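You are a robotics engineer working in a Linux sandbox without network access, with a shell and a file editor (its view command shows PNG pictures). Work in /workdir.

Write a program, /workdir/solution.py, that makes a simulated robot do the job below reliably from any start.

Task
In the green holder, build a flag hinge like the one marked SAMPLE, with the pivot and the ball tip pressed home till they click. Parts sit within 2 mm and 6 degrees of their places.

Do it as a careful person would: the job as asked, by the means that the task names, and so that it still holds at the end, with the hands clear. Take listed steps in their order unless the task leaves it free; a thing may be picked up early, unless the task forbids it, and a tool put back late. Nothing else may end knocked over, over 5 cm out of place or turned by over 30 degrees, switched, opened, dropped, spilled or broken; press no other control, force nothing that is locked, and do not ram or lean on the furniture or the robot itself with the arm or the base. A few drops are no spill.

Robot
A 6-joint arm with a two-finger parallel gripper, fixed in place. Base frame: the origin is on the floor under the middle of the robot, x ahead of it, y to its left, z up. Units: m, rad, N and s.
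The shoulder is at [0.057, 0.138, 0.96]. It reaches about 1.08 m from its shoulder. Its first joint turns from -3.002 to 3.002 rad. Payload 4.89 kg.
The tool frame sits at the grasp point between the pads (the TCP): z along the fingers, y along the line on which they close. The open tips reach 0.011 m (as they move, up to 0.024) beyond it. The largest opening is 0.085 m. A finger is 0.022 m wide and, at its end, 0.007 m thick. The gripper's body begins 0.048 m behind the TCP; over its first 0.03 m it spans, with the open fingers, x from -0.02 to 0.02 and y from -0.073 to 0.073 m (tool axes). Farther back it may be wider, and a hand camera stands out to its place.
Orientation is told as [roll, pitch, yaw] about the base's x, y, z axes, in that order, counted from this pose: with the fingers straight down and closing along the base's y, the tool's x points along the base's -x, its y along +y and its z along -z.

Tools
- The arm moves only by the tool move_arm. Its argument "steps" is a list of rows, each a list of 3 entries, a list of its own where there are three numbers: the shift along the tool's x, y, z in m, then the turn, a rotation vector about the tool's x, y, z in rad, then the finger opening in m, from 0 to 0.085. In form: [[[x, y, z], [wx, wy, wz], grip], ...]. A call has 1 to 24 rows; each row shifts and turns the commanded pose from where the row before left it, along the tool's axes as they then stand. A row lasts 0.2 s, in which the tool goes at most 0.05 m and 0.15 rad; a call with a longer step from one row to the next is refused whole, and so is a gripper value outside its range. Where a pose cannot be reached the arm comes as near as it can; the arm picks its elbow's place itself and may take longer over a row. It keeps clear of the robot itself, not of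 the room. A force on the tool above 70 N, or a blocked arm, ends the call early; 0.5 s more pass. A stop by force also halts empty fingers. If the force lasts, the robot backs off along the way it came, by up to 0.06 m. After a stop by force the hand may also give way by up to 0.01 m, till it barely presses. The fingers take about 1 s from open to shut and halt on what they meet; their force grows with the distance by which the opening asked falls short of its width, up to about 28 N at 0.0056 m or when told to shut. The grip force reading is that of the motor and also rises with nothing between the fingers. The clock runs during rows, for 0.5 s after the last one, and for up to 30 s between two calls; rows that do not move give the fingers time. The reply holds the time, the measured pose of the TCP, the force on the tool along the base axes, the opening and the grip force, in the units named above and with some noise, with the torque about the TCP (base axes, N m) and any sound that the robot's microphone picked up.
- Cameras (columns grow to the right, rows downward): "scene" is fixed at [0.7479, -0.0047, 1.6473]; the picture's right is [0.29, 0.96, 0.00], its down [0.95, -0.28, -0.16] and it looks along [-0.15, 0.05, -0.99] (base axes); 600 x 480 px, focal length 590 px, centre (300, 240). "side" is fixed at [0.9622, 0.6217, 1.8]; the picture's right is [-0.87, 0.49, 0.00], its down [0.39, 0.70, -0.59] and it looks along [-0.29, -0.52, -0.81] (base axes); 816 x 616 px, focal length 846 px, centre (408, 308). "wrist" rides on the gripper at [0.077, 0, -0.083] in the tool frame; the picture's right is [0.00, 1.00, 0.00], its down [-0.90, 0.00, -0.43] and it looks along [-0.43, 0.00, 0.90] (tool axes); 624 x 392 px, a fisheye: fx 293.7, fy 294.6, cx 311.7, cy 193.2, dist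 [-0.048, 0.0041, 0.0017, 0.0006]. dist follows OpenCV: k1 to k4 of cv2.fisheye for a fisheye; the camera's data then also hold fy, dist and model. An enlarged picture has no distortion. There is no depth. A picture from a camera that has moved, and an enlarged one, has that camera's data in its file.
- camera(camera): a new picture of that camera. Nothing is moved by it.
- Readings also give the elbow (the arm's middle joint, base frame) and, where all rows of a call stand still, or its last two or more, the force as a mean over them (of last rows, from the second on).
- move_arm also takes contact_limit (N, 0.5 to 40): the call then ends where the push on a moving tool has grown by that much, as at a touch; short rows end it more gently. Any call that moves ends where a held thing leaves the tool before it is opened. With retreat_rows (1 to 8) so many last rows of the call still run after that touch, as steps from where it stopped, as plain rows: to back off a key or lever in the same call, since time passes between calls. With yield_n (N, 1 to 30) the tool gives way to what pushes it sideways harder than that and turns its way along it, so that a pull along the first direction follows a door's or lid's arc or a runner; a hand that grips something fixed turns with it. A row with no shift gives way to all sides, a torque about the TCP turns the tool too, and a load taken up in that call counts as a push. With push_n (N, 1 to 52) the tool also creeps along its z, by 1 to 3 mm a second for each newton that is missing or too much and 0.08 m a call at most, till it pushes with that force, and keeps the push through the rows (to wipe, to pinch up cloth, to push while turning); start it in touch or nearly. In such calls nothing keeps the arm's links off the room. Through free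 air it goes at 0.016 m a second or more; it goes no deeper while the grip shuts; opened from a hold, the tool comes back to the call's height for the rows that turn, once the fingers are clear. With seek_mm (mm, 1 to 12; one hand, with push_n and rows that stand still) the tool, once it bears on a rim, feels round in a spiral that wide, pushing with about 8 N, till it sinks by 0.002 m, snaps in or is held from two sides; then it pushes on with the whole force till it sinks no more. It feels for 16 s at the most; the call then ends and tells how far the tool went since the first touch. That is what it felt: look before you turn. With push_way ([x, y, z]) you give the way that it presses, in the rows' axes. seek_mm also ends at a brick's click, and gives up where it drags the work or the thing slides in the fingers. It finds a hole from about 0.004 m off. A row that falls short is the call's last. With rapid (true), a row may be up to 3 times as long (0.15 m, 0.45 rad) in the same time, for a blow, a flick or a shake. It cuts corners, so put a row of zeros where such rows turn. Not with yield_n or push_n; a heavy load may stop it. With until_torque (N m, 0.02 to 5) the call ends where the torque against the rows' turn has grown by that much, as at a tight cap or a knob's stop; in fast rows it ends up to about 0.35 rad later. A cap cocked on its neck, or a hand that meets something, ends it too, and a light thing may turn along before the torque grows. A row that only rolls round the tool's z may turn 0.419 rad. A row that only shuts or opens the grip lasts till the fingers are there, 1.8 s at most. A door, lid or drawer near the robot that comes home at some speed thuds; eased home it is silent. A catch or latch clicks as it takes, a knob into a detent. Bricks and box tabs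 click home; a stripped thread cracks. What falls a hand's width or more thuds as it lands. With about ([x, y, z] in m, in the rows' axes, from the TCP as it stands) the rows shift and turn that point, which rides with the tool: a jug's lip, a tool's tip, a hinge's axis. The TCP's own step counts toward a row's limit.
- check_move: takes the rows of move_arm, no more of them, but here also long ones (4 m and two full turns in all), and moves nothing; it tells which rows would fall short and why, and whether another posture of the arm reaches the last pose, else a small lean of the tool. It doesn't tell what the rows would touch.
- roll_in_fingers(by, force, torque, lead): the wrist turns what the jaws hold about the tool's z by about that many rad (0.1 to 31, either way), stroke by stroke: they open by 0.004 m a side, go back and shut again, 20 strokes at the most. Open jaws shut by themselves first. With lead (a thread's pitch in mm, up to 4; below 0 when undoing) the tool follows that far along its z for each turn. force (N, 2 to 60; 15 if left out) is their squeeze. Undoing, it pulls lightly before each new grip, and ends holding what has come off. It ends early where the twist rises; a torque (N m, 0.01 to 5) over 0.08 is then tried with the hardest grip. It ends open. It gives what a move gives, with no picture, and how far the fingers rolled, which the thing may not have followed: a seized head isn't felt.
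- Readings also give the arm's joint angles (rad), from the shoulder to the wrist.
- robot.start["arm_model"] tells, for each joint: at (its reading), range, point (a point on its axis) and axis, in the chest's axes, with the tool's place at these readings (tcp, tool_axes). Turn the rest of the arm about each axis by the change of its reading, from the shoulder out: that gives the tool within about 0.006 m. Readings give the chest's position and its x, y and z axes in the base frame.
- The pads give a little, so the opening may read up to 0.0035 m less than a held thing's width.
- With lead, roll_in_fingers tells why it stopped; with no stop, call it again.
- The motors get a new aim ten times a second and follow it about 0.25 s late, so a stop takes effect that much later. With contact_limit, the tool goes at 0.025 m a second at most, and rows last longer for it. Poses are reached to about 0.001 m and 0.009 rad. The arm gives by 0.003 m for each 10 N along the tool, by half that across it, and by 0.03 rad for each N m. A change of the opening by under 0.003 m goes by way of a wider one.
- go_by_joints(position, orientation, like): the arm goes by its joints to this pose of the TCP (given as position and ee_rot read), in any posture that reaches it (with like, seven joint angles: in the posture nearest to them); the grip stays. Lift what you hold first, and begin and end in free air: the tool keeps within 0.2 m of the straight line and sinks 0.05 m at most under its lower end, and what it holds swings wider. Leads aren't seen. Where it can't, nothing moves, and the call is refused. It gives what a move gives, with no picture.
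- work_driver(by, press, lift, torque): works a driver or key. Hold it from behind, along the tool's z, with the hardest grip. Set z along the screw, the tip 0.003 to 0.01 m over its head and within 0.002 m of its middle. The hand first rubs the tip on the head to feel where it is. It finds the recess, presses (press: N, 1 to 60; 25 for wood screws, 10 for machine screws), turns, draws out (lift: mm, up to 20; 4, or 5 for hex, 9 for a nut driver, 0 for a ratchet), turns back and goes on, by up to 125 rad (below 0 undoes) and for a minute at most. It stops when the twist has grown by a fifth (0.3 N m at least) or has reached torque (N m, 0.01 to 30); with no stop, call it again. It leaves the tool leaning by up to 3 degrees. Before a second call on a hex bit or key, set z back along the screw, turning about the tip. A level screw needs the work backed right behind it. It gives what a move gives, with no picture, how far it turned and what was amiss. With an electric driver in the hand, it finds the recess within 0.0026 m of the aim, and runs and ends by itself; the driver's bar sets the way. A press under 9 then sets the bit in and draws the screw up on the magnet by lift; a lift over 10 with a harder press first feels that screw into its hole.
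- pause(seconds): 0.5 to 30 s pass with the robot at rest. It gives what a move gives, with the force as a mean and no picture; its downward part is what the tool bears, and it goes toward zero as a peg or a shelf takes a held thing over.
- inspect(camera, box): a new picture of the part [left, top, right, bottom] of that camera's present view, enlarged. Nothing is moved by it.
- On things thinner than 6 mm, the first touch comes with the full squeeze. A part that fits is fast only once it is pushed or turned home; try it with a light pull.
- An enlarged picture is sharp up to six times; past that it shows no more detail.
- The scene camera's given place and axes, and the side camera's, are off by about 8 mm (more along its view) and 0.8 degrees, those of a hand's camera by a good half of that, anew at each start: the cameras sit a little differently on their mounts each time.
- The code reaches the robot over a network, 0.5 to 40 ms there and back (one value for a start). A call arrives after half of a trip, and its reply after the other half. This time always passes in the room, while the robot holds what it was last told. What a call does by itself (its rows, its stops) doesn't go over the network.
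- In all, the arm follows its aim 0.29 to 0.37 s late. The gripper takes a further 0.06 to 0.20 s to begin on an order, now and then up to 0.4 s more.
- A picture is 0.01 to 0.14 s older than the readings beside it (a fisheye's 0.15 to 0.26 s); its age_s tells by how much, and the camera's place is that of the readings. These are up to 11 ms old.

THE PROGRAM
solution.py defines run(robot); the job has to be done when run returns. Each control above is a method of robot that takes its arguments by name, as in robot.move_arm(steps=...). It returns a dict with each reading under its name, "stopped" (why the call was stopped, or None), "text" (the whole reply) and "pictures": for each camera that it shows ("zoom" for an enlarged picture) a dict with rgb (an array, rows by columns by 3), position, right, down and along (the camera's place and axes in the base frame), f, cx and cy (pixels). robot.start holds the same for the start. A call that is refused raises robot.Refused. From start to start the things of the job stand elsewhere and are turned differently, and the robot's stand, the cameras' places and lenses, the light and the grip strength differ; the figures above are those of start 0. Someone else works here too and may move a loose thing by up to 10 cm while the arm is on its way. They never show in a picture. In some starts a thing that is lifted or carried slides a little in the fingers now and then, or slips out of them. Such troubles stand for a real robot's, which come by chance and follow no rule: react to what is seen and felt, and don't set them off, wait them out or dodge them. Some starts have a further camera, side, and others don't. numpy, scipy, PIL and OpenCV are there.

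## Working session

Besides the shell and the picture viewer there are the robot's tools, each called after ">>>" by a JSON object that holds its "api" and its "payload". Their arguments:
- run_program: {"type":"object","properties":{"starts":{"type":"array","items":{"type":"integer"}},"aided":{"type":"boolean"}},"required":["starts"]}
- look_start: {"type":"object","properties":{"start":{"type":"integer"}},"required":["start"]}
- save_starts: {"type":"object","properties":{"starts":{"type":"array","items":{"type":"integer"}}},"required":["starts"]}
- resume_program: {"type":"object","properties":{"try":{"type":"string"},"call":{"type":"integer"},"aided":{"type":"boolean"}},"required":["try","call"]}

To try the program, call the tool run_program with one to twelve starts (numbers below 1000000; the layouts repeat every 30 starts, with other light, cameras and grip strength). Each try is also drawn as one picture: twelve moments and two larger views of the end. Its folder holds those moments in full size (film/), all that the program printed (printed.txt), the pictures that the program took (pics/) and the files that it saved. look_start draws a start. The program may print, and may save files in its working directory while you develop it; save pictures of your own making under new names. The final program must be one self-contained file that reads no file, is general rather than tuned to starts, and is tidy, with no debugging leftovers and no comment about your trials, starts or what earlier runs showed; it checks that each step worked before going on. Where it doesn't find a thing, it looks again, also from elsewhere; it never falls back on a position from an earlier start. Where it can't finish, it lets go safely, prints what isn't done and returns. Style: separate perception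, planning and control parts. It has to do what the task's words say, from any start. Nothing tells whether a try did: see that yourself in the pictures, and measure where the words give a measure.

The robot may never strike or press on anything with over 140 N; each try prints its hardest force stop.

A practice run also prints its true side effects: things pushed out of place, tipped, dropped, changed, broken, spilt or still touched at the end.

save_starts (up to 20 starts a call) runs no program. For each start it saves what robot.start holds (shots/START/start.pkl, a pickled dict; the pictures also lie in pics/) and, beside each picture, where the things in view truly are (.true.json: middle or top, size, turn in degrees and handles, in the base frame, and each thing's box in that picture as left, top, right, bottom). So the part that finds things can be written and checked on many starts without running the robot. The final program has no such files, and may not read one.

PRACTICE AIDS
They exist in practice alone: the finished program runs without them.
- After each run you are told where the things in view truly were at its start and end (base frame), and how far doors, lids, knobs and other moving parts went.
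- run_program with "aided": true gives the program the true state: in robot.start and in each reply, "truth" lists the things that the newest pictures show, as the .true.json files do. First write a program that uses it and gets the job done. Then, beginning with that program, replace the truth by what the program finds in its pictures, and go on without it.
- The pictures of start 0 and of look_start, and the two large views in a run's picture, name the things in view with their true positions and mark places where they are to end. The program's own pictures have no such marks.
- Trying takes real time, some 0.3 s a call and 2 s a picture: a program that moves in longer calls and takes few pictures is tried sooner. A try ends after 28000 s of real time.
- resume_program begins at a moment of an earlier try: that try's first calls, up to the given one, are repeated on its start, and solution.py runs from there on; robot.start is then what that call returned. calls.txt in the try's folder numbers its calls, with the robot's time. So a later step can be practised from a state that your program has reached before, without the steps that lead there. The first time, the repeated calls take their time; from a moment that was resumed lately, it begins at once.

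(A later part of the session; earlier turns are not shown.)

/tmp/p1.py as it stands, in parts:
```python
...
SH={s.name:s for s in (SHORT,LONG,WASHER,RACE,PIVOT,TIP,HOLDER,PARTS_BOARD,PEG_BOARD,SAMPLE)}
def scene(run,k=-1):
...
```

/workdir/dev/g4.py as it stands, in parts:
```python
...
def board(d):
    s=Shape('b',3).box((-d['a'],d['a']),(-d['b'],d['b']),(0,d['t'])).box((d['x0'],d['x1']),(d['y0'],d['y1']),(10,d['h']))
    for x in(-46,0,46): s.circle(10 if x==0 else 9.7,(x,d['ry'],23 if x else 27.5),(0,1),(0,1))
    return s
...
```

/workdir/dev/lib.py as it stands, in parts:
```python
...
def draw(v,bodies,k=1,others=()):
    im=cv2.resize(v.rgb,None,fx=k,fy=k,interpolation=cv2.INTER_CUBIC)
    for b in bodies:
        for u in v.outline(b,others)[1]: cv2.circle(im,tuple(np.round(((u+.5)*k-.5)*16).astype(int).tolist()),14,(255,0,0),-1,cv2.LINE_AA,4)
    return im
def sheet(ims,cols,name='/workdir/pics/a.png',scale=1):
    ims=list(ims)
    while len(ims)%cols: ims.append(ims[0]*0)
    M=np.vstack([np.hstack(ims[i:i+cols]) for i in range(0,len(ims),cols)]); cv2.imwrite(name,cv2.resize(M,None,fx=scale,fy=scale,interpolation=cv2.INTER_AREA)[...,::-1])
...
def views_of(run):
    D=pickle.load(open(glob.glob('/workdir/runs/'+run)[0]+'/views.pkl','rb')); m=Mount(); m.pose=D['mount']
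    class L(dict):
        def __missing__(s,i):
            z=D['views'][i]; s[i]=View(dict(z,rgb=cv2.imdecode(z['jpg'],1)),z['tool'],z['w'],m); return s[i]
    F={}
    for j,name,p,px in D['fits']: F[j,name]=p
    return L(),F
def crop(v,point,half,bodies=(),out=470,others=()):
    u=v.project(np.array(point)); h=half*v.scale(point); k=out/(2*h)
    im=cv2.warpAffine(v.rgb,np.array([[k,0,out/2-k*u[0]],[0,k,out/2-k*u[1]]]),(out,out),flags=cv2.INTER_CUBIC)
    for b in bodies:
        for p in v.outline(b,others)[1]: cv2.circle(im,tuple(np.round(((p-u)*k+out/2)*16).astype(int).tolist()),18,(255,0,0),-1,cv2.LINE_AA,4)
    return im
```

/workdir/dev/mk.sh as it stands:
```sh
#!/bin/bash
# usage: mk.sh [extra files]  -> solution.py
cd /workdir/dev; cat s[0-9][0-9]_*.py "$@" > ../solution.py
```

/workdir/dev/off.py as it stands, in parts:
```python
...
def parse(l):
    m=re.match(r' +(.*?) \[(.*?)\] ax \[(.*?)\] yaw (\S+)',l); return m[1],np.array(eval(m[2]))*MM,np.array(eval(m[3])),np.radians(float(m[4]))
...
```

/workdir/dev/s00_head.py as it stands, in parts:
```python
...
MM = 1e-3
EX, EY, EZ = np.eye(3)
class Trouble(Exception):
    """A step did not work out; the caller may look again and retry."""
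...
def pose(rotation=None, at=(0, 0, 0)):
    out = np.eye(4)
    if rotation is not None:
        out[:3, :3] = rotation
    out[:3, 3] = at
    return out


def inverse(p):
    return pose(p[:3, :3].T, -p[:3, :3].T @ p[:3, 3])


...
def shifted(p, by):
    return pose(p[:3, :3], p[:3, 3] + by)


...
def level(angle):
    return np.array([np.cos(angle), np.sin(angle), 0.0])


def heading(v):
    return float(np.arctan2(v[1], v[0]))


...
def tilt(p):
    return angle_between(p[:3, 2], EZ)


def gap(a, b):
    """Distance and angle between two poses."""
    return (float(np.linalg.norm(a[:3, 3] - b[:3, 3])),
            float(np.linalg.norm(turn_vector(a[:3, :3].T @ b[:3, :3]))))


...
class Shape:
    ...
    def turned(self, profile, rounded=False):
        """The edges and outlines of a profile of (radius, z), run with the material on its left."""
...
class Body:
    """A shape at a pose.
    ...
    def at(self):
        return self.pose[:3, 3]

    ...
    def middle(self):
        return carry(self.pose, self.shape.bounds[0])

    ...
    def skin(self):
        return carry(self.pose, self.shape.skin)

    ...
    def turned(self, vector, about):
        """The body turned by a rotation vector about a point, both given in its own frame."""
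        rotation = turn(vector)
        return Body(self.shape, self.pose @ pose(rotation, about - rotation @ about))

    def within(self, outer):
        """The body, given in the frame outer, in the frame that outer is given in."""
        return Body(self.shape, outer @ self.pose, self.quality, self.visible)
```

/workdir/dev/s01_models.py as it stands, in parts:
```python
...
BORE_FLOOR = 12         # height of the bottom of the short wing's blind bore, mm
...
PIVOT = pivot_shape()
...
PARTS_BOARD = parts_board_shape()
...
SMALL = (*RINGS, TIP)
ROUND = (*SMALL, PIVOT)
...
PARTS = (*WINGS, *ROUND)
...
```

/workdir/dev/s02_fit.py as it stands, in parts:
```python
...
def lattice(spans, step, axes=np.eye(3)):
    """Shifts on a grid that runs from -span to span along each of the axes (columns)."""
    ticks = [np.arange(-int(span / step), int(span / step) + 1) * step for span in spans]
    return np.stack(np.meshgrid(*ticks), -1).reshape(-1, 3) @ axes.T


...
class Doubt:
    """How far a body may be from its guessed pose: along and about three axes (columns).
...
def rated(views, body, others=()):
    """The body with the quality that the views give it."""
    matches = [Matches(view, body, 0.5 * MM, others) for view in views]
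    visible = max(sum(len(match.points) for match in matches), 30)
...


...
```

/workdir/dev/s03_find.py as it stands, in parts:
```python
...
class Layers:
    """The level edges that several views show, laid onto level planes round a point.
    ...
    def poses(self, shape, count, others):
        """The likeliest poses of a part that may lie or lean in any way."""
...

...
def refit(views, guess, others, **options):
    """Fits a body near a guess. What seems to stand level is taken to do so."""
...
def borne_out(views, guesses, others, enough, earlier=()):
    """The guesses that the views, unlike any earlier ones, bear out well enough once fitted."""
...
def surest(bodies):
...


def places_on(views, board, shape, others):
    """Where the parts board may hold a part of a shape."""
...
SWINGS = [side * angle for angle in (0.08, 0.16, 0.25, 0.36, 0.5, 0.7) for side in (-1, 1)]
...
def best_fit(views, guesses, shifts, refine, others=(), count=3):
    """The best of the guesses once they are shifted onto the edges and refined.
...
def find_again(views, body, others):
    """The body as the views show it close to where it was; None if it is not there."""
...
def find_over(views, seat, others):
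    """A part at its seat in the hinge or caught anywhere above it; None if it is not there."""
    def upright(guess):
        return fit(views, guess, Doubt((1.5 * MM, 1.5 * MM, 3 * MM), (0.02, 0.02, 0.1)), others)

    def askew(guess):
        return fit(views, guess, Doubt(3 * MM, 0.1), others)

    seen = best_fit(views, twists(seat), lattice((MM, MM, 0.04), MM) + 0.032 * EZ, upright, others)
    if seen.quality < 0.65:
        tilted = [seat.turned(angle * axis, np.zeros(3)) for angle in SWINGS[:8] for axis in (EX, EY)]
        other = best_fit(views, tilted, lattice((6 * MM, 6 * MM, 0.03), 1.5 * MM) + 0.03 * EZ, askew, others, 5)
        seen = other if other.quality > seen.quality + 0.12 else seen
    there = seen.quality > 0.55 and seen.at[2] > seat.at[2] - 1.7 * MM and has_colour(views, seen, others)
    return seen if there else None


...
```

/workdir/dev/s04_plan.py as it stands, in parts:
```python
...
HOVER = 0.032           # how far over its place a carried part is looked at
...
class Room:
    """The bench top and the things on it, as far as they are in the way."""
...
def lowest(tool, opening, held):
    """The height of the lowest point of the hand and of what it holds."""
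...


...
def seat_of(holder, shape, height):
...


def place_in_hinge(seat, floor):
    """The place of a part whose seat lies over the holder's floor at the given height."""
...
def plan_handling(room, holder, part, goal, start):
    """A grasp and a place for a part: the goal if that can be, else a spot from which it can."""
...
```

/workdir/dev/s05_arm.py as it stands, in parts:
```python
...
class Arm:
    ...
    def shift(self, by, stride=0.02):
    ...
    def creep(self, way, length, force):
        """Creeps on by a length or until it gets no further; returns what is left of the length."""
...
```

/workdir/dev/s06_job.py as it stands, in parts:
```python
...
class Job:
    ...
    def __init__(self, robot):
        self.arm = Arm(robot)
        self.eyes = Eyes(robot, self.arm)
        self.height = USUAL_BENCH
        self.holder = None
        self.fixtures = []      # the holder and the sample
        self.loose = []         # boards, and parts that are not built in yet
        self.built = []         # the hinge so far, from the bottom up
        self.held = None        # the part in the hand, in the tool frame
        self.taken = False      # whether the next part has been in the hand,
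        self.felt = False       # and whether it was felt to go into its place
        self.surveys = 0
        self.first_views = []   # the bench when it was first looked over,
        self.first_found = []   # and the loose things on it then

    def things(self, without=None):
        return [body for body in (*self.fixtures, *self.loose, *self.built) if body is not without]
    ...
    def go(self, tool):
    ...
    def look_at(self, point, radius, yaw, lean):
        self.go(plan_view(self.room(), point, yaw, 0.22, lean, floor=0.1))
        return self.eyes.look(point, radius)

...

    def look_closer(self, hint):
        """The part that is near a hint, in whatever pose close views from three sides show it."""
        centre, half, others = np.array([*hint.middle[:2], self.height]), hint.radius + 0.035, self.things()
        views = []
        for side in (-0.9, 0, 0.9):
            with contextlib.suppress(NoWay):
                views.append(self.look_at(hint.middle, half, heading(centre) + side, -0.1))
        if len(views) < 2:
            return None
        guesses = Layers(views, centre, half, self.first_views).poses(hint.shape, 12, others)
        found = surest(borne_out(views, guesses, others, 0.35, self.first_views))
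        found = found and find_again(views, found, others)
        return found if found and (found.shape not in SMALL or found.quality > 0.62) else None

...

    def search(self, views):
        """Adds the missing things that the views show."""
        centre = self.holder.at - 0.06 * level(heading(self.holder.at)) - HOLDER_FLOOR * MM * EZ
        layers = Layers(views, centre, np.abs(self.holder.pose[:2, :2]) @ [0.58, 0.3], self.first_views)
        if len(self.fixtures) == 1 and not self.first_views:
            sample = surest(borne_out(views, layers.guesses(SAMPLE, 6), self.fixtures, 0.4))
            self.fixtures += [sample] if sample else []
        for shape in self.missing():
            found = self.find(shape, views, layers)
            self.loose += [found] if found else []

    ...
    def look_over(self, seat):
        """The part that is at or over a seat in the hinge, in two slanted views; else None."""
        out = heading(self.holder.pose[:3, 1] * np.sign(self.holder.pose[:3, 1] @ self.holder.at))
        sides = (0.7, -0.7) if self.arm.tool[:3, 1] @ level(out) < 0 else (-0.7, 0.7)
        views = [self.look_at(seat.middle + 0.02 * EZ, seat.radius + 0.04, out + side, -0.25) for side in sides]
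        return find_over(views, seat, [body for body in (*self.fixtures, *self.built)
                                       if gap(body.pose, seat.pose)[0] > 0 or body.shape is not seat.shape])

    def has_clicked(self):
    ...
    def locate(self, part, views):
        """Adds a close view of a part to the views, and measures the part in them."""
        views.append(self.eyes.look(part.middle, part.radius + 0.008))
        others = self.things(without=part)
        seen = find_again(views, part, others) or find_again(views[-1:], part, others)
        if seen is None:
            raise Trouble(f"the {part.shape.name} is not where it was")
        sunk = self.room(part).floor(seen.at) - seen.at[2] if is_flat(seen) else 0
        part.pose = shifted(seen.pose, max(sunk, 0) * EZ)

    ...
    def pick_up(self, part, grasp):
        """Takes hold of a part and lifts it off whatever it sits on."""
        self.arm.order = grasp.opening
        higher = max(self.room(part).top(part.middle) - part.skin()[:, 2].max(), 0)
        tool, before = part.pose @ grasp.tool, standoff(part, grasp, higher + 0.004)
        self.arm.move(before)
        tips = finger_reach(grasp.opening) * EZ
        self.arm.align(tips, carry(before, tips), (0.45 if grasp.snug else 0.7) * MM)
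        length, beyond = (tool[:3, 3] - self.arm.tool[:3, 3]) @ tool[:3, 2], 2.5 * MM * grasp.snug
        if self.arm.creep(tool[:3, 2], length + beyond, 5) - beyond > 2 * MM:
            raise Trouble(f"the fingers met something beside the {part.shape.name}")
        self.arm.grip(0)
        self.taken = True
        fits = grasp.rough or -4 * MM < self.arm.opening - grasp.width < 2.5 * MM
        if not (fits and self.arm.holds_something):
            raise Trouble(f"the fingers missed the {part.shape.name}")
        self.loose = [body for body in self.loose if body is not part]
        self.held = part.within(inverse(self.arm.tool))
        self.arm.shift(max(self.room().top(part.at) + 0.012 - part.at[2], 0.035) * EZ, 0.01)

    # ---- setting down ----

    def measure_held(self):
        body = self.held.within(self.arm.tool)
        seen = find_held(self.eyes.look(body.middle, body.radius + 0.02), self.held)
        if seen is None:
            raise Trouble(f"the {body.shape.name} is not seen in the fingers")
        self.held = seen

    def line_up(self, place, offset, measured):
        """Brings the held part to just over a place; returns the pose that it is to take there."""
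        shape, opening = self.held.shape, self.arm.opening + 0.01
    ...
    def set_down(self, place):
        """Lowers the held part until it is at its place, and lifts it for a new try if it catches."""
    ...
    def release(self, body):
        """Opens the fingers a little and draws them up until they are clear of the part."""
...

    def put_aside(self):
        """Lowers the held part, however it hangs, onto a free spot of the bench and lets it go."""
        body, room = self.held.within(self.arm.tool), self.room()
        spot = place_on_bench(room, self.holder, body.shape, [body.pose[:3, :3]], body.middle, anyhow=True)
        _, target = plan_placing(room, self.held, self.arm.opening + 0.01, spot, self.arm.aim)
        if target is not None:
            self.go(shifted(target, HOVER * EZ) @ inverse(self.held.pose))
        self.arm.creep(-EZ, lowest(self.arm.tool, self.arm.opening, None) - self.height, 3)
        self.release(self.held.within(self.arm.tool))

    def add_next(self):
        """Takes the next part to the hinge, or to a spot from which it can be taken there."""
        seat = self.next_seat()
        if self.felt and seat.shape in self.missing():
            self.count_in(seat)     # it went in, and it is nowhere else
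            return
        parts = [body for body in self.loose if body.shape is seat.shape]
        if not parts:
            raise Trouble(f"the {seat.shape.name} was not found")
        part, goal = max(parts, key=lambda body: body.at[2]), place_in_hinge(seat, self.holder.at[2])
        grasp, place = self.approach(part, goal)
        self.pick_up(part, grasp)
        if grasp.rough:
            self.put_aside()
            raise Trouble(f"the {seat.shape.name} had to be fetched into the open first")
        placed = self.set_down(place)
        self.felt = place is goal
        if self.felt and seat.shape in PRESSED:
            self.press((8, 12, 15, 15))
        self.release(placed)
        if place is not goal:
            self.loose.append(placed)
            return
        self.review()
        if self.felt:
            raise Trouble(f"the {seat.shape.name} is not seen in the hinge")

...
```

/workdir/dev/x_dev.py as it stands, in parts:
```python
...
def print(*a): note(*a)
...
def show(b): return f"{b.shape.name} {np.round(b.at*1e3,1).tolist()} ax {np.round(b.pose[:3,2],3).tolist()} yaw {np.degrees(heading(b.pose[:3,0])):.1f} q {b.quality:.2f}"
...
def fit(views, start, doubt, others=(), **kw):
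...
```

```bash
cd /workdir/dev; mkdir -p bak23; cp s0*.py bak23/; python - <<'E'
import re
p='s06_job.py'; s=open(p).read()
def rep(a,b,n=1):
    global s
    assert s.count(a)==n,(a,s.count(a)); s=s.replace(a,b)
rep("""        self.held = None        # the part in the hand, in the tool frame
""","""        self.held = None        # the part in the hand, in the tool frame,
        self.gripped = 0.0      # and the opening at which it was taken
""")
rep("""        self.first_found = []   # and the loose things on it then
""","""        self.first_found = []   # and the loose things on it then
        self.searched = []      # where close looks were taken since a part was last picked up
""")
rep("0.22, lean, floor=0.1))","0.22, lean, floor=0.125))")
old=s[s.index("    def look_closer(self, hint):"):s.index("    def search(self, views):")]
new='''    def close_views(self, hint):
        """Views of a place from three sides, as far as the arm gets there."""
        self.searched.append(hint.middle)
        views = []
        for side in (-0.9, 0, 0.9):
            with contextlib.suppress(NoWay):
                views.append(self.look_at(hint.middle, hint.radius + 0.035, heading(hint.at) + side, -0.1))
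        return views

    def confirm(self, views, part):
        """The part as close views show it; None if they do not, or only inside the bench."""
        seen = find_again(views, part, self.things()) if part and len(views) > 1 else None
        if seen is None or seen.skin()[:, 2].min() < self.height - 3.5 * MM:
            return None
        return seen if seen.shape not in SMALL or seen.quality > 0.62 else None

    def look_closer(self, hint):
        """The part that is near a hint, in whatever pose close views show it."""
        views, others = self.close_views(hint), self.things()
        centre = np.array([*hint.middle[:2], self.height])
        guesses = Layers(views, centre, hint.radius + 0.035, self.first_views).poses(hint.shape, 12, others)
        return self.confirm(views, surest(borne_out(views, guesses, others, 0.35, self.first_views)))

    def promise(self, hint):
        """How much a hint is worth a close look; less for each that was taken there before."""
        return hint.quality - 0.06 * sum(np.linalg.norm(hint.middle - spot) < 0.03 for spot in self.searched)

    def find(self, shape, views, layers):
        """A missing thing: at its usual place, at its first one, or wherever else it shows."""
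        others, enough = self.things(), 0.55 if shape in ROUND else 0.42
        usual = [place for board in self.loose if board.shape is PARTS_BOARD
                 for place in places_on(views, board, shape, others)]
        found = surest(borne_out(views, usual, others, 0.3))
        if found and found.quality < 0.5:
            found = self.confirm(self.close_views(found), found)
        if found:
            return found
        first = [body for body in self.first_found if body.shape is shape]
        guesses = layers.guesses(shape, 8, others)
        elsewhere = 0.7 if first and shape in PARTS else enough
        found = surest(borne_out(views, first, others, enough + 0.1)
                       + borne_out(views, guesses, others, elsewhere, self.first_views))
        for _ in range(2 if shape in PARTS and guesses else 0):
            found = found or self.look_closer(max(guesses, key=self.promise))
        return found

'''
s=s.replace(old,new)
rep("""        seen = find_again(views, part, others) or find_again(views[-1:], part, others)
""","""        seen = find_again(views, part, others)
        if seen is None or rated(views[-1:], seen, others).quality < 0.3:
            seen = find_again(views[-1:], part, others)
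""")
rep("""        self.held = part.within(inverse(self.arm.tool))
        self.arm.shift(""","""        self.held, self.gripped = part.within(inverse(self.arm.tool)), self.arm.opening
        self.searched = []
        self.arm.shift(""")
rep("""    # ---- setting down ----

    def measure_held(self):
""","""        self.check_grip()

    def check_grip(self):
        \"\"\"Sets the held part down on the spot if it has slid so far that a thinner piece is gripped.\"\"\"
        if self.arm.opening < self.gripped - 2 * MM:
            name = self.held.shape.name
            self.let_down()
            raise Trouble(f"the {name} has slid in the fingers")

    # ---- setting down ----

    def measure_held(self):
        self.check_grip()
""")
rep("""0.035) * EZ, 0.01)

        self.check_grip()""","""0.035) * EZ, 0.01)
        self.check_grip()""")
rep("""    def put_aside(self):
        \"\"\"Lowers the held part, however it hangs, onto a free spot of the bench and lets it go.\"\"\"
""","""    def let_down(self):
        \"\"\"Lowers the held part, however it hangs, until it rests on something, and lets it go.\"\"\"
        self.arm.creep(-EZ, lowest(self.arm.tool, self.arm.opening, None) - self.height, 3)
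        self.release(self.held.within(self.arm.tool))

    def put_aside(self):
        \"\"\"Lets the held part down on a free spot of the bench.\"\"\"
""")
rep("""            self.go(shifted(target, HOVER * EZ) @ inverse(self.held.pose))
        self.arm.creep(-EZ, lowest(self.arm.tool, self.arm.opening, None) - self.height, 3)
        self.release(self.held.within(self.arm.tool))
""","""            self.go(shifted(target, HOVER * EZ) @ inverse(self.held.pose))
        self.let_down()
""")
open(p,'w').write(s)
E
grep -n -B3 -A14 "def clear_hand" s06_job.py; cat lib.py; cat x_drop.py x_p.py x_board.py
```

```text
428-
429-    # ---- the whole ----
430-
431:    def clear_hand(self):
432-        """Sets down what the hand still holds, opens it, and draws it up out of the way."""
433-        if self.held and self.arm.holds_something:
434-            try:
435-                self.arm.rise(0.02)
436-                self.put_aside()
437-            except Trouble:
438-                self.arm.creep(-EZ, lowest(self.arm.tool, self.arm.opening, None) - self.height, 3)
439-        self.held = None
440-        self.arm.grip(max(self.arm.opening + 0.01, 0.03))
441-        self.rise_to(0.14)
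442-
443-    def take_bearings(self, attempt):
444-        """Frees the hand and finds out where everything is now."""
445-        self.clear_hand()
import glob,pickle,time,sys,json,re
for _f in sorted(glob.glob('/workdir/dev/s[0-9][0-9]_*.py')): exec(compile(open(_f).read(),_f,'exec'))
np.set_printoptions(suppress=True,linewidth=170,precision=3)
def draw(v,bodies,k=1,others=()):
    im=cv2.resize(v.rgb,None,fx=k,fy=k,interpolation=cv2.INTER_CUBIC)
    for b in bodies:
        for u in v.outline(b,others)[1]: cv2.circle(im,tuple(np.round(((u+.5)*k-.5)*16).astype(int).tolist()),14,(255,0,0),-1,cv2.LINE_AA,4)
    return im
def sheet(ims,cols,name='/workdir/pics/a.png',scale=1):
    ims=list(ims)
    while len(ims)%cols: ims.append(ims[0]*0)
    M=np.vstack([np.hstack(ims[i:i+cols]) for i in range(0,len(ims),cols)]); cv2.imwrite(name,cv2.resize(M,None,fx=scale,fy=scale,interpolation=cv2.INTER_AREA)[...,::-1])
def show(b): return f"{b.shape.name} {np.round(b.at*1e3,2)} axis {np.round(b.pose[:3,2],3)} yaw {np.degrees(heading(b.pose[:3,0])):.1f} q {b.quality:.2f}"
def views_of(run):
    D=pickle.load(open(glob.glob('/workdir/runs/'+run)[0]+'/views.pkl','rb')); m=Mount(); m.pose=D['mount']
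    class L(dict):
        def __missing__(s,i):
            z=D['views'][i]; s[i]=View(dict(z,rgb=cv2.imdecode(z['jpg'],1)),z['tool'],z['w'],m); return s[i]
    F={}
    for j,name,p,px in D['fits']: F[j,name]=p
    return L(),F
def crop(v,point,half,bodies=(),out=470,others=()):
    u=v.project(np.array(point)); h=half*v.scale(point); k=out/(2*h)
    im=cv2.warpAffine(v.rgb,np.array([[k,0,out/2-k*u[0]],[0,k,out/2-k*u[1]]]),(out,out),flags=cv2.INTER_CUBIC)
    for b in bodies:
        for p in v.outline(b,others)[1]: cv2.circle(im,tuple(np.round(((p-u)*k+out/2)*16).astype(int).tolist()),18,(255,0,0),-1,cv2.LINE_AA,4)
    return im

# dev stress test: let parts fall on the way
_rng = np.random.default_rng(int(_time.time() * 1000) % 2**32)
_DROP = {k: _rng.random() < p for k, p in enumerate(DROP_CHANCE)}
_go = Job.go
def _go2(s, tool):
    k = len(s.built)
    if s.held and _DROP.get(k) and gap(s.arm.aim, tool)[0] > 0.08:
        _DROP[k] = False
        rows = [p for leg in plan_way(s.room(), s.arm.aim, tool, s.arm.opening, s.held) for p in leg + leg[-1:]]
        cut = min(int(_rng.integers(2, max(3, len(rows) - 3))), 21)
        poses = [s.arm.aim, *rows[:cut + 3]]
        steps = [inverse(a) @ b for a, b in itertools.pairwise(poses)]
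        r = [[q[:3, 3].tolist(), turn_vector(q[:3, :3]).tolist(), 0.0 if i < cut else s.arm.opening + 0.005] for i, q in enumerate(steps)]
        s.arm._read(s.arm.call("move_arm", steps=r)); s.arm._track_aim(poses[-1], True); s.arm.order = 0; s.held = None
        note("DROP", k, "row", cut, "of", len(rows), np.round(poses[cut][:3, 3], 3))
        raise Trouble("dropped for a test")
    return _go(s, tool)
Job.go = _go2
_tb = Job.take_bearings
def _tb2(s, attempt):
    tail = [l for l in _LOG if l.startswith("Mishap")][-2:]
    if len(tail) == 2 and tail[0] == tail[1] and "test" not in tail[0] and "fingers" not in tail[0] and "held" not in tail[0]:
        raise Trouble(tail[0][8:-1])
    return _tb(s, attempt)
Job.take_bearings = _tb2
DROP_CHANCE = (0, 0.5, 0.7, 0.7, 0.3, 0, 0.5)

# dev test: shift the parts board behind the program's back; force rough grasps
_ts = Job.take_stock
def _ts2(s):
    _ts(s)
    if not getattr(s, "_pushed", 0):
        s._pushed = 1
        b = [x for x in s.loose if x.shape is PARTS_BOARD][0]
        ax = b.pose[:3, 0] * np.sign(b.pose[:3, 0] @ (b.at - s.holder.at))
        # grip the socket block's free side: push on the board's near long edge instead if the end is blocked
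        best = None
        for d, half in ((ax, 0.07), (-b.pose[:3, 1], 0.05), (b.pose[:3, 1], 0.05)):
            p = b.at - d * (half + 0.016); p[2] = s.height + 0.003 + finger_reach(0)
            for yaw in (heading(d) + np.pi / 2, heading(d) - np.pi / 2):
                t = aimed(p, yaw)
                if best is None and s.room().admits(t, 0, 0.002) and s.room().admits(shifted(t, 0.12 * EZ), 0, 0.002): best = t, d
        if best:
            t, d = best; s.arm.grip(0); s.go(shifted(t, 0.12 * EZ)); s.arm.move(t, 0.01)
            s.arm.follow(sweep(s.arm.aim, shifted(s.arm.aim, 0.065 * d), 0.004), rest=2)
            s.arm.shift(-0.01 * d); s.arm.rise(0.14); s.arm.grip(0.05)
            note("DROP board pushed", np.round(d, 2))
Job.take_stock = _ts2
_ph = plan_handling
_ROUGH = {LONG: 2, TIP: 2}
def plan_handling(room, holder, part, goal, start):
    if _ROUGH.get(part.shape, 0) > 0:
        _ROUGH[part.shape] -= 1
        place = place_on_bench(room, holder, part.shape, [part.pose[:3, :3]], part.middle, True)
        g = plan_grasp(room, part, list(grabs(room, part)), place, start)
        T = part.pose @ g.tool
        note("DROP rough", part.shape.name, g.cost, g.width, np.round(T[:3, 1:], 3).T.tolist())
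        return g, place
    return _ph(room, holder, part, goal, start)
```

```bash
cd /workdir/dev; python - <<'E'
p='s06_job.py'; s=open(p).read()
def rep(a,b,n=1):
    global s
    assert s.count(a)==n,(a,s.count(a)); s=s.replace(a,b)
rep("""        for _ in range(2 if shape in PARTS and guesses else 0):
            found = found or self.look_closer(max(guesses, key=self.promise))
""","""        for hint in sorted(guesses, key=self.promise, reverse=True)[:2 if shape in PARTS else 0]:
            found = found or self.look_closer(hint)
""")
rep("""0.035) * EZ, 0.01)
        self.check_grip()

    def check_grip(self):
        \"\"\"Sets the held part down on the spot if it has slid so far that a thinner piece is gripped.\"\"\"
        if self.arm.opening < self.gripped - 2 * MM:
            name = self.held.shape.name
            self.let_down()
            raise Trouble(f"the {name} has slid in the fingers")

    # ---- setting down ----
""","""0.035) * EZ, 0.01)

    # ---- setting down ----

    def check_grip(self):
        \"\"\"Lets the held part down on the spot if it has slid so far that a thinner piece is gripped.\"\"\"
        if self.arm.opening < self.gripped - 2 * MM:
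            name = self.held.shape.name
            self.let_down()
            raise Trouble(f"the {name} has slid in the fingers")
""")
rep("""        placed = self.set_down(place)
""","""        self.check_grip()
        placed = self.set_down(place)
""")
open(p,'w').write(s)
E
cat > /tmp/q1.py <<'E'
exec(open('/tmp/p1.py').read().split("if __name__")[0])
run='023_start63'; V,F=views_of(run); B=scene(run,1)
board=[b for b in B if b.shape is PARTS_BOARD][0]
vs=[V[i] for i in range(24,29)]
us=places_on(vs,board,PIVOT,B)
r=borne_out(vs,us,B,0.0); print([show(b) for b in r])
print(show(find_again([V[29],V[30],V[31]],r[0],B)))
for v in vs: print(rated([v],r[0],B).quality, rated([v],r[0],B).visible)
sheet([crop(v,r[0].middle,0.08,[r[0]],others=B) for v in vs[:4]]+[crop(v,r[0].middle,0.08) for v in vs[:4]],4,scale=.7)
# empty places: what do they score?
for run,k in (('023_start65',-1),('023_start62',-1),('023_start81',-1)):
    pass
E
python /tmp/q1.py; cd /workdir; for f in runs/019*/log.txt runs/020*/log.txt runs/023*/log.txt; do grep -m1 -E "^       pivot" $f | sed -E 's/.* q //'; done | sort | tr '\n' ' '
```

```text
['pivot [765.03 -12.47 864.03] axis [ 0.008  0.033 -0.999] yaw -105.0 q 0.44']
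0.66 0.67 0.67 0.68 0.68 0.69 0.70 0.70 0.71 0.72 0.73 0.73 0.73 0.74 0.74 0.74 0.75 0.76 0.76 0.76 0.76 0.76 0.78 0.80 0.80 0.81 0.82 0.83 0.83 0.87 0.87 0.90 Traceback (most recent call last):
  File "/tmp/q1.py", line 7, in <module>
    print(show(find_again([V[29],V[30],V[31]],r[0],B)))
          ~~~~^^^^^^^^^^^^^^^^^^^^^^^^^^^^^^^^^^^^^^^^
  File "<string>", line 13, in show
AttributeError: 'NoneType' object has no attribute 'shape'
```

```bash
cat > /tmp/q2.py <<'E'
exec(open('/tmp/p1.py').read().split("if __name__")[0])
import collections
Q=collections.defaultdict(list)
for d in sorted(glob.glob('/workdir/runs/02[03]*')):
    run=d.split('/')[-1]; V,F=views_of(run)
    for l in open(d+'/log.txt'):
        m=re.match(r'      find_again \[(\d+), (\d+)\]  ([a-z ]+) \[.* q (\S+)',l)
        if m:
            i=int(m[2]); b=Body(SH[m[3]],F[i,m[3]]); r=rated([V[i]],b); Q[m[3]].append((round(r.quality,2),r.visible,float(m[4]),run,i)); del V[i]
for k,v in Q.items(): print(k,len(v),sorted(v)[:4])
E
python /tmp/q2.py
```

```text
short wing 38 [(0.72, 293, 0.78, '023_start81', 35), (0.73, 385, 0.66, '023_start65', 25), (0.78, 292, 0.78, '023_start65', 15), (0.8, 344, 0.8, '023_start81', 29)]
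pivot 25 [(0.0, 203, 0.48, '023_start65', 74), (0.56, 194, 0.83, '020_start19', 21), (0.57, 205, 0.75, '023_start62', 25), (0.57, 205, 0.76, '020_start27', 21)]
washer 45 [(0.81, 183, 0.86, '023_start63', 266), (0.87, 183, 0.89, '023_start63', 278), (0.9, 185, 0.91, '020_start19', 39), (0.92, 183, 0.92, '023_start74', 39)]
ball race 22 [(0.78, 196, 0.78, '023_start63', 272), (0.9, 197, 0.88, '020_start41', 33), (0.93, 196, 0.91, '020_start25', 33), (0.94, 196, 0.9, '023_start62', 48)]
long wing 26 [(0.71, 305, 0.73, '020_start20', 62), (0.79, 353, 0.79, '020_start24', 62), (0.81, 306, 0.76, '020_start32', 49), (0.87, 305, 0.88, '020_start19', 45)]
ball tip 23 [(0.1, 202, 0.9, '020_start19', 51), (0.33, 202, 0.89, '020_start28', 52), (0.55, 198, 0.84, '020_start23', 51), (0.85, 199, 0.8, '023_start60', 51)]
```

View /workdir/pics/a.png

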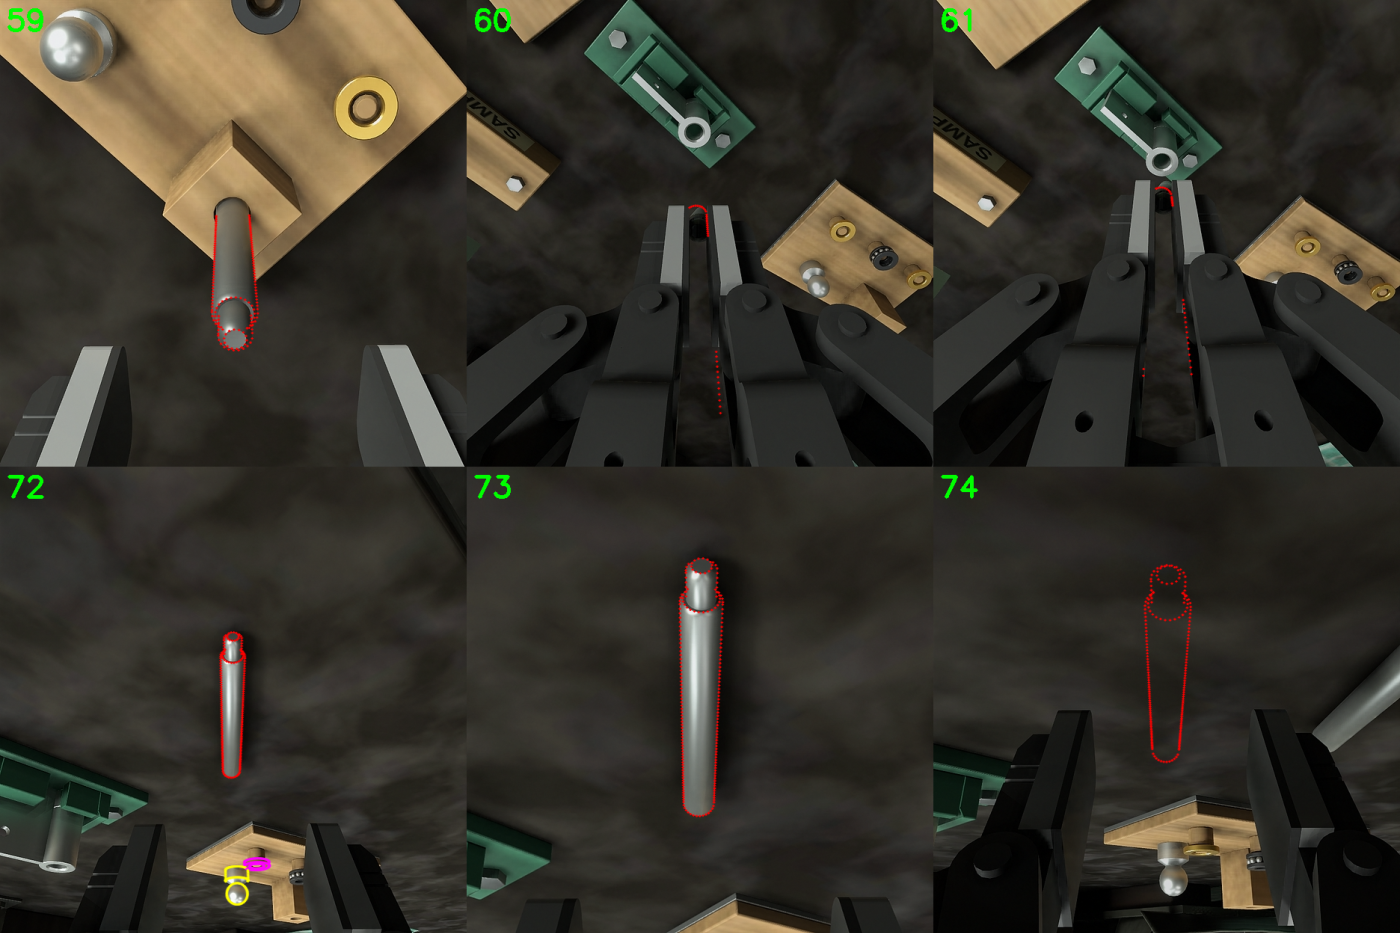

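```bash
cd /workdir/dev; sed -i 's/if seen is None or rated(views\[-1:\], seen, others).quality < 0.3:/if seen is None or rated(views[-1:], seen, others).evidence < -20:/' s06_job.py
cat > /tmp/q1.py <<'E'
exec(open('/tmp/p1.py').read().split("if __name__")[0])
run='023_start63'; V,F=views_of(run); B=scene(run,1)
board=[b for b in B if b.shape is PARTS_BOARD][0]
vs=[V[i] for i in range(24,29)]
us=places_on(vs,board,PIVOT,B); print(show(us[0]))
t=Body(PIVOT,F[260,'pivot']); print(show(t))
for b in (us[0],t):
    print([(round(r.quality,2),r.visible) for r in [rated([v],b,B) for v in vs]], rated(vs,b,B).quality)
    for re_ in ((4,3,2,1.5),(2,1.5,1)): print(re_,show(refit(vs,b,B,reaches=re_)))
    r=find_again([V[29],V[30],V[31]],b,B); print(r and show(r))
sheet([crop(v,t.middle,0.06,[t],others=B) for v in vs[:4]]+[crop(v,t.middle,0.06) for v in vs[:4]],4,scale=.7)
E
python /tmp/q1.py
```

```text
pivot [766.24 -10.28 759.1 ] axis [0. 0. 1.] yaw -105.0 q 0.00
pivot [766.1  -10.03 758.9 ] axis [-0.005 -0.     1.   ] yaw -105.0 q 0.00
[(0.0, 30), (0.14, 147), (0.16, 152), (0.0, 30), (0.0, 30)] 0.1491603030480493
(4, 3, 2, 1.5) pivot [765.87  -8.96 759.09] axis [-0.008 -0.033  0.999] yaw -105.0 q 0.41
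(2, 1.5, 1) pivot [765.66  -9.08 759.13] axis [-0.005 -0.031  1.   ] yaw -105.0 q 0.39
None
[(0.0, 30), (0.24, 145), (0.19, 148), (0.0, 30), (0.0, 30)] 0.2135852244159751
(4, 3, 2, 1.5) pivot [765.87  -8.98 759.17] axis [-0.008 -0.033  0.999] yaw -105.0 q 0.41
(2, 1.5, 1) pivot [765.7   -9.04 759.16] axis [-0.006 -0.032  0.999] yaw -105.0 q 0.40
None
```

View /workdir/pics/a.png

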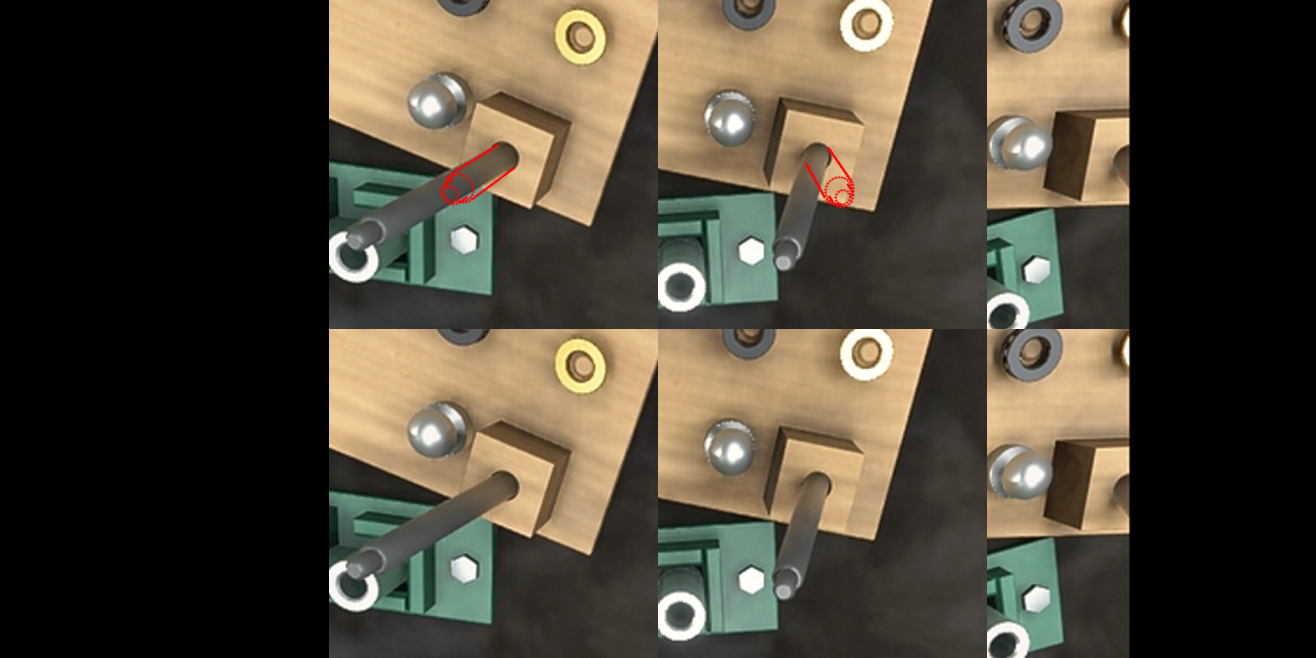

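```bash
cat > /tmp/q1.py <<'E'
exec(open('/tmp/p1.py').read().split("if __name__")[0])
run='023_start63'; V,F=views_of(run); B=scene(run,1)
board=[b for b in B if b.shape is PARTS_BOARD][0]
vs=[V[i] for i in (29,30,31)]
seat=places_on(vs,board,PIVOT,B)[0]
t=time.time(); r=find_over(vs,seat,B); print(r and show(r), time.time()-t)
if r:
    sheet([draw(v,[r],others=B) for v in vs],3,scale=.7)
    hold=B[0]; room=Room(hold.at[2]-0.008,B); goal=place_in_hinge(seat_of(hold,PIVOT,BORE_FLOOR),hold.at[2])
    g,p=plan_handling(room,hold,r,goal,vs[-1].tool); print(p is goal,g.cost,(r.pose@g.tool))
E
python /tmp/q1.py
```

```text
None 14.086268901824951
```

```bash
cat > /tmp/q1.py <<'E'
exec(open('/tmp/p1.py').read().split("if __name__")[0])
run='023_start63'; V,F=views_of(run); B=scene(run,1)
board=[b for b in B if b.shape is PARTS_BOARD][0]
vs=[V[i] for i in (29,30,31)]
seat=places_on(vs,board,PIVOT,B)[0]
t=time.time()
gs=[]
for rise in np.arange(0,36,4):
  for a in np.arange(0,0.4,0.06):
    for d in np.arange(max(1,int(a*100)))*2*np.pi/max(1,int(a*100)):
        b=Body(PIVOT,shifted(seat.pose,rise*MM*EZ)).turned(a*level(d),(35-rise)*MM*EZ); gs.append(b)
print(len(gs))
r=best_fit(vs,gs,np.zeros((1,3)),lambda g:fit(vs,g,Doubt(3*MM,0.1),B,reaches=(3,2,1.2,.7,.5)),B,5)
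print(show(r),time.time()-t, np.degrees(tilt(r.pose)), show(seat))
sheet([draw(v,[r],others=B) for v in vs],3,scale=.7)
E
python /tmp/q1.py
```

```text
1143
pivot [764.91  -9.15 787.  ] axis [ 0.124 -0.215  0.969] yaw -101.9 q 0.80 51.126378774642944 14.360789296613971 pivot [766.24 -10.28 759.1 ] axis [0. 0. 1.] yaw -105.0 q 0.00
```

View /workdir/pics/a.png

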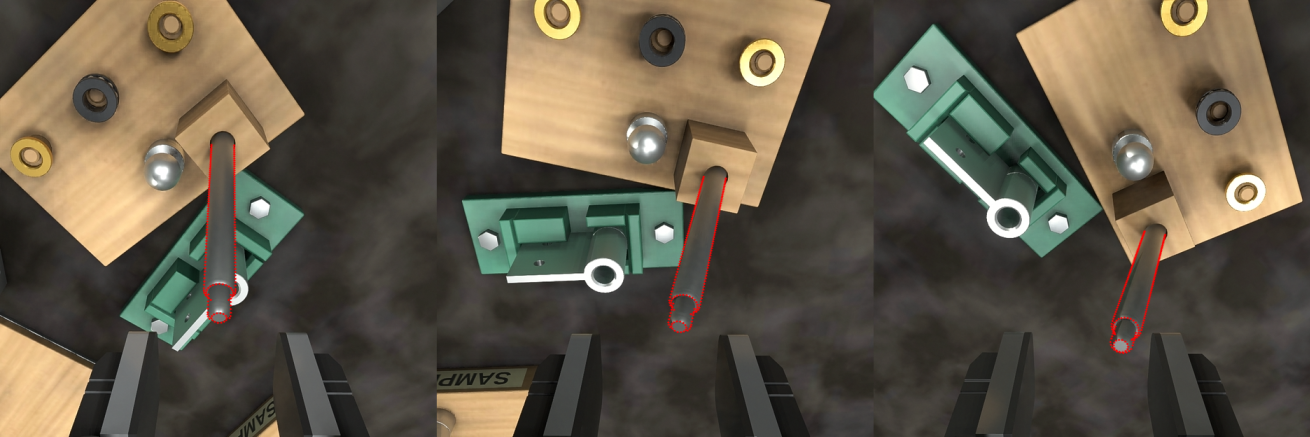

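```bash
cd /workdir/dev; python - <<'E'
def rep(a,b,n=1):
    global s
    assert s.count(a)==n,(a,s.count(a)); s=s.replace(a,b)
p='s03_find.py'; s=open(p).read()
rep("""        tilted = [seat.turned(angle * axis, np.zeros(3)) for angle in SWINGS[:8] for axis in (EX, EY)]
        other = best_fit(views, tilted, lattice((6 * MM, 6 * MM, 0.03), 1.5 * MM) + 0.03 * EZ, askew, others, 5)
""","""        tilted = [seat.turned(angle * level(2 * np.pi * k / count), np.zeros(3))
                  for angle, count in ((0.08, 4), (0.16, 8), (0.25, 12), (0.36, 16)) for k in range(count)]
        shifts = lattice((5 * MM, 5 * MM, 0.03), 1.5 * MM) + 0.03 * EZ
        other = best_fit(views, tilted, shifts, askew, others, 5)
""")
open(p,'w').write(s)
p='s06_job.py'; s=open(p).read()
old=s[s.index("    def close_views(self, hint):"):s.index("    def search(self, views):")]
new='''    def look_closer(self, hint):
        """The part that is near a hint, in whatever pose close views from three sides show it."""
        self.searched.append(hint.middle)
        centre, half = np.array([*hint.middle[:2], self.height]), hint.radius + 0.035
        views, others = [], self.things()
        for side in (-0.9, 0, 0.9):
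            with contextlib.suppress(NoWay):
                views.append(self.look_at(hint.middle, half, heading(centre) + side, -0.1))
        if len(views) < 2:
            return None
        guesses = Layers(views, centre, half, self.first_views).poses(hint.shape, 12, others)
        found = surest(borne_out(views, guesses, others, 0.35, self.first_views))
        found = found and find_again(views, found, others)
        if found is None or found.skin()[:, 2].min() < self.height - 3.5 * MM:
            return None
        return found if found.shape not in SMALL or found.quality > 0.62 else None

    def promise(self, hint):
        """How much a hint is worth a close look; less for each that was taken there before."""
        looks = sum(np.linalg.norm(hint.middle - spot) < 0.03 for spot in self.searched)
        return hint.quality - 0.06 * looks

    def find(self, shape, views, layers):
        """A missing thing: at its usual place, at its first one, or wherever else it shows."""
        others, enough = self.things(), 0.55 if shape in ROUND else 0.42
        usual = [place for board in self.loose if board.shape is PARTS_BOARD
                 for place in places_on(views, board, shape, others)]
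        found = surest(borne_out(views, usual, others, 0.5))
        if found:
            return found
        first = [body for body in self.first_found if body.shape is shape]
        guesses = layers.guesses(shape, 8, others)
        elsewhere = 0.7 if first and shape in PARTS else enough
        found = surest(borne_out(views, first, others, enough + 0.1)
                       + borne_out(views, guesses, others, elsewhere, self.first_views))
        if shape is PIVOT and usual:    # it may be caught askew in the mouth of its socket
            with contextlib.suppress(NoWay):
                found = found or self.look_over(usual[0])
        for hint in sorted(guesses, key=self.promise, reverse=True)[:2 if shape in PARTS else 0]:
            found = found or self.look_closer(hint)
        return found

'''
s=s.replace(old,new)
rep('''        """The part that is at or over a seat in the hinge, in two slanted views; else None."""''','''        """The part that is at or over a seat, in two slanted views; else None."""''')
rep('''        return find_over(views, seat, [body for body in (*self.fixtures, *self.built)
                                       if gap(body.pose, seat.pose)[0] > 0 or body.shape is not seat.shape])
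''','''        others = [body for body in self.things()
                  if body.shape is not seat.shape or gap(body.pose, seat.pose)[0] > 0]
        return find_over(views, seat, others)
''')
open(p,'w').write(s)
E
cat > /tmp/q1.py <<'E'
exec(open('/tmp/p1.py').read().split("if __name__")[0])
run='023_start63'; V,F=views_of(run); B=scene(run,1)
board=[b for b in B if b.shape is PARTS_BOARD][0]
for ids in ((29,31),(22,23),(43,44),(76,77)):
  vs=[V[i] for i in ids]
  seat=places_on(vs,board,PIVOT,B)[0]
  t=time.time(); r=find_over(vs,seat,B); print(r and show(r), time.time()-t)
  if r and ids[0]==29:
    hold=B[0]; room=Room(hold.at[2]-0.008,B); goal=place_in_hinge(seat_of(hold,PIVOT,BORE_FLOOR),hold.at[2])
    g,p=plan_handling(room,hold,r,goal,vs[-1].tool); print(p is goal,g.cost,(r.pose@g.tool))
# false alarms: empty socket
for run,k,ids in (('023_start65',-1,[(60,61)]),('023_start63',-1,[(262,263)])):
  V,F=views_of(run); B=[b for b in scene(run,k) if b.shape is not PIVOT]; board=[b for b in B if b.shape is PARTS_BOARD][0]
  for i in ids:
    vs=[V[j] for j in i]; r=find_over(vs,places_on(vs,board,PIVOT,B)[0],B); print(run,r and show(r))
E
python /tmp/q1.py
```

```text
pivot [764.88  -9.05 786.91] axis [ 0.123 -0.216  0.969] yaw -102.7 q 0.81 10.466513633728027
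True 0.0 [[-0.671 -0.731 -0.123  0.776]
 [-0.737  0.64   0.216 -0.028]
 [-0.079  0.236 -0.969  0.874]
 [ 0.     0.     0.     1.   ]]
pivot [764.87  -8.84 786.89] axis [ 0.123 -0.216  0.969] yaw -110.5 q 0.80 10.625944375991821
pivot [764.89  -8.91 787.04] axis [ 0.123 -0.216  0.969] yaw -100.7 q 0.82 11.151739358901978
pivot [765.11  -9.15 785.1 ] axis [ 0.095 -0.168  0.981] yaw -100.8 q 0.78 10.587461948394775
023_start65 None
023_start63 None
```

```bash
cd /workdir/dev; awk 'length>110{print FILENAME":"FNR": "$0}' s0*.py; ./mk.sh; python - <<'E'
import ast,re,collections
src=open('/workdir/solution.py').read(); T=ast.parse(src)
names=collections.Counter(re.findall(r'[A-Za-z_]\w*',re.sub(r'""".*?"""|#.*?$','',src,flags=re.S|re.M)))
for n in ast.walk(T):
    if isinstance(n,(ast.FunctionDef,ast.ClassDef)) and names[n.name]<2 and not n.name.startswith('__'): print('unused def',n.name)
    if isinstance(n,ast.FunctionDef):
        used={x.id for x in ast.walk(n) if isinstance(x,ast.Name) and isinstance(x.ctx,ast.Load)}
        for a in n.args.args:
            if a.arg not in used and a.arg!='self': print('unused arg',n.name,a.arg)
        for x in ast.walk(n):
            if isinstance(x,ast.Name) and isinstance(x.ctx,ast.Store) and x.id not in used and x.id!='_': print('unused local',n.name,x.id)
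    if isinstance(n,ast.Attribute) and isinstance(n.ctx,ast.Store) and names[n.attr]<2: print('unused attr',n.attr)
for n in T.body:
    if isinstance(n,ast.Assign):
        for x in ast.walk(n):
            if isinstance(x,ast.Name) and isinstance(x.ctx,ast.Store) and names[x.id]<2: print('unused const',x.id)
    if isinstance(n,(ast.Import,ast.ImportFrom)):
        for a in n.names:
            if names[a.asname or a.name]<2: print('unused import',a.name)
E
```

```text
s03_find.py:38:         valid = cv2.resize(valid.reshape(100, 100).astype(np.uint8), (800, 800), interpolation=cv2.INTER_NEAREST)
s03_find.py:138:         flat = {PIVOT: [upright, lying[0]], TIP: [upright, turn(1.66 * EX)], RACE: [upright, lying[0]]}.get(shape, [upright])
s03_find.py:181:         if apart < other.radius + body.radius and not socket and np.mean(other.distance(inner) < -depth) > 0.06:
s03_find.py:210:     return fit(views, guess, Doubt((5 * MM, 5 * MM, 3 * MM), (0.004, 0.004, 0.1) if flat else 0.1), others, **options)
s03_find.py:298:         swung = [twist for angle in (0, *SWINGS) for twist in twists(expected.turned(angle * held.pose[1, :3], pads))]
s04_plan.py:115:         return self.is_clear(hand(tool, opening), margin) and (not held or self.is_clear(held.within(tool), margin))
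s04_plan.py:133:     return [sweep(a, b) for a, b in itertools.pairwise(corners(start) + corners(end)[::-1]) if max(gap(a, b)) > 1e-4]
s04_plan.py:141:         return next((rise for rise in rises if room.admits(shifted(tool, rise * EZ), opening, 0.02, held)), least)
s04_plan.py:177:     options = itertools.product((0, -0.15, 0.15, -0.3, 0.3, -0.45, 0.45), (0, 0.4, -0.4, 0.8, -0.8), (0, 0.04, 0.08))
s04_plan.py:244:             grasp = Grasp(pose(rotation, height * EZ - depth * out - corner), width, 8 * MM / depth, snug=True)
s04_plan.py:278:             left, right = (inside[side * inside[:, 1] > (side * inside[:, 1]).max() - 0.7 * MM] for side in (-1, 1))
s04_plan.py:282:             cost = 4 * skew + 2 * max(0, 1 - bite / (4 * MM)) + 40 * np.hypot(*(at - part.middle)[:2]) + abs(lean)
s04_plan.py:340:     return Place([(cost, p) for cost, p in poses if anyhow or p[2, 2] > 0.9 or p[:3, 2] @ inward > 0.7], room.height)
s04_plan.py:387:                for tool in [part.pose @ grasp.tool] if reachable(tool) and reachable(shifted(tool, 0.05 * EZ))]
s05_arm.py:52:         variance = self.aim_variance + (0.2 * MM + 0.006 * distance) ** 2 + max(0, np.linalg.norm(miss) - 1.5 * MM) ** 2
s06_job.py:178:         views = [self.look_at(seat.middle + 0.02 * EZ, seat.radius + 0.04, out + side, -0.25) for side in sides]
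unused def wrap
unused def run
```

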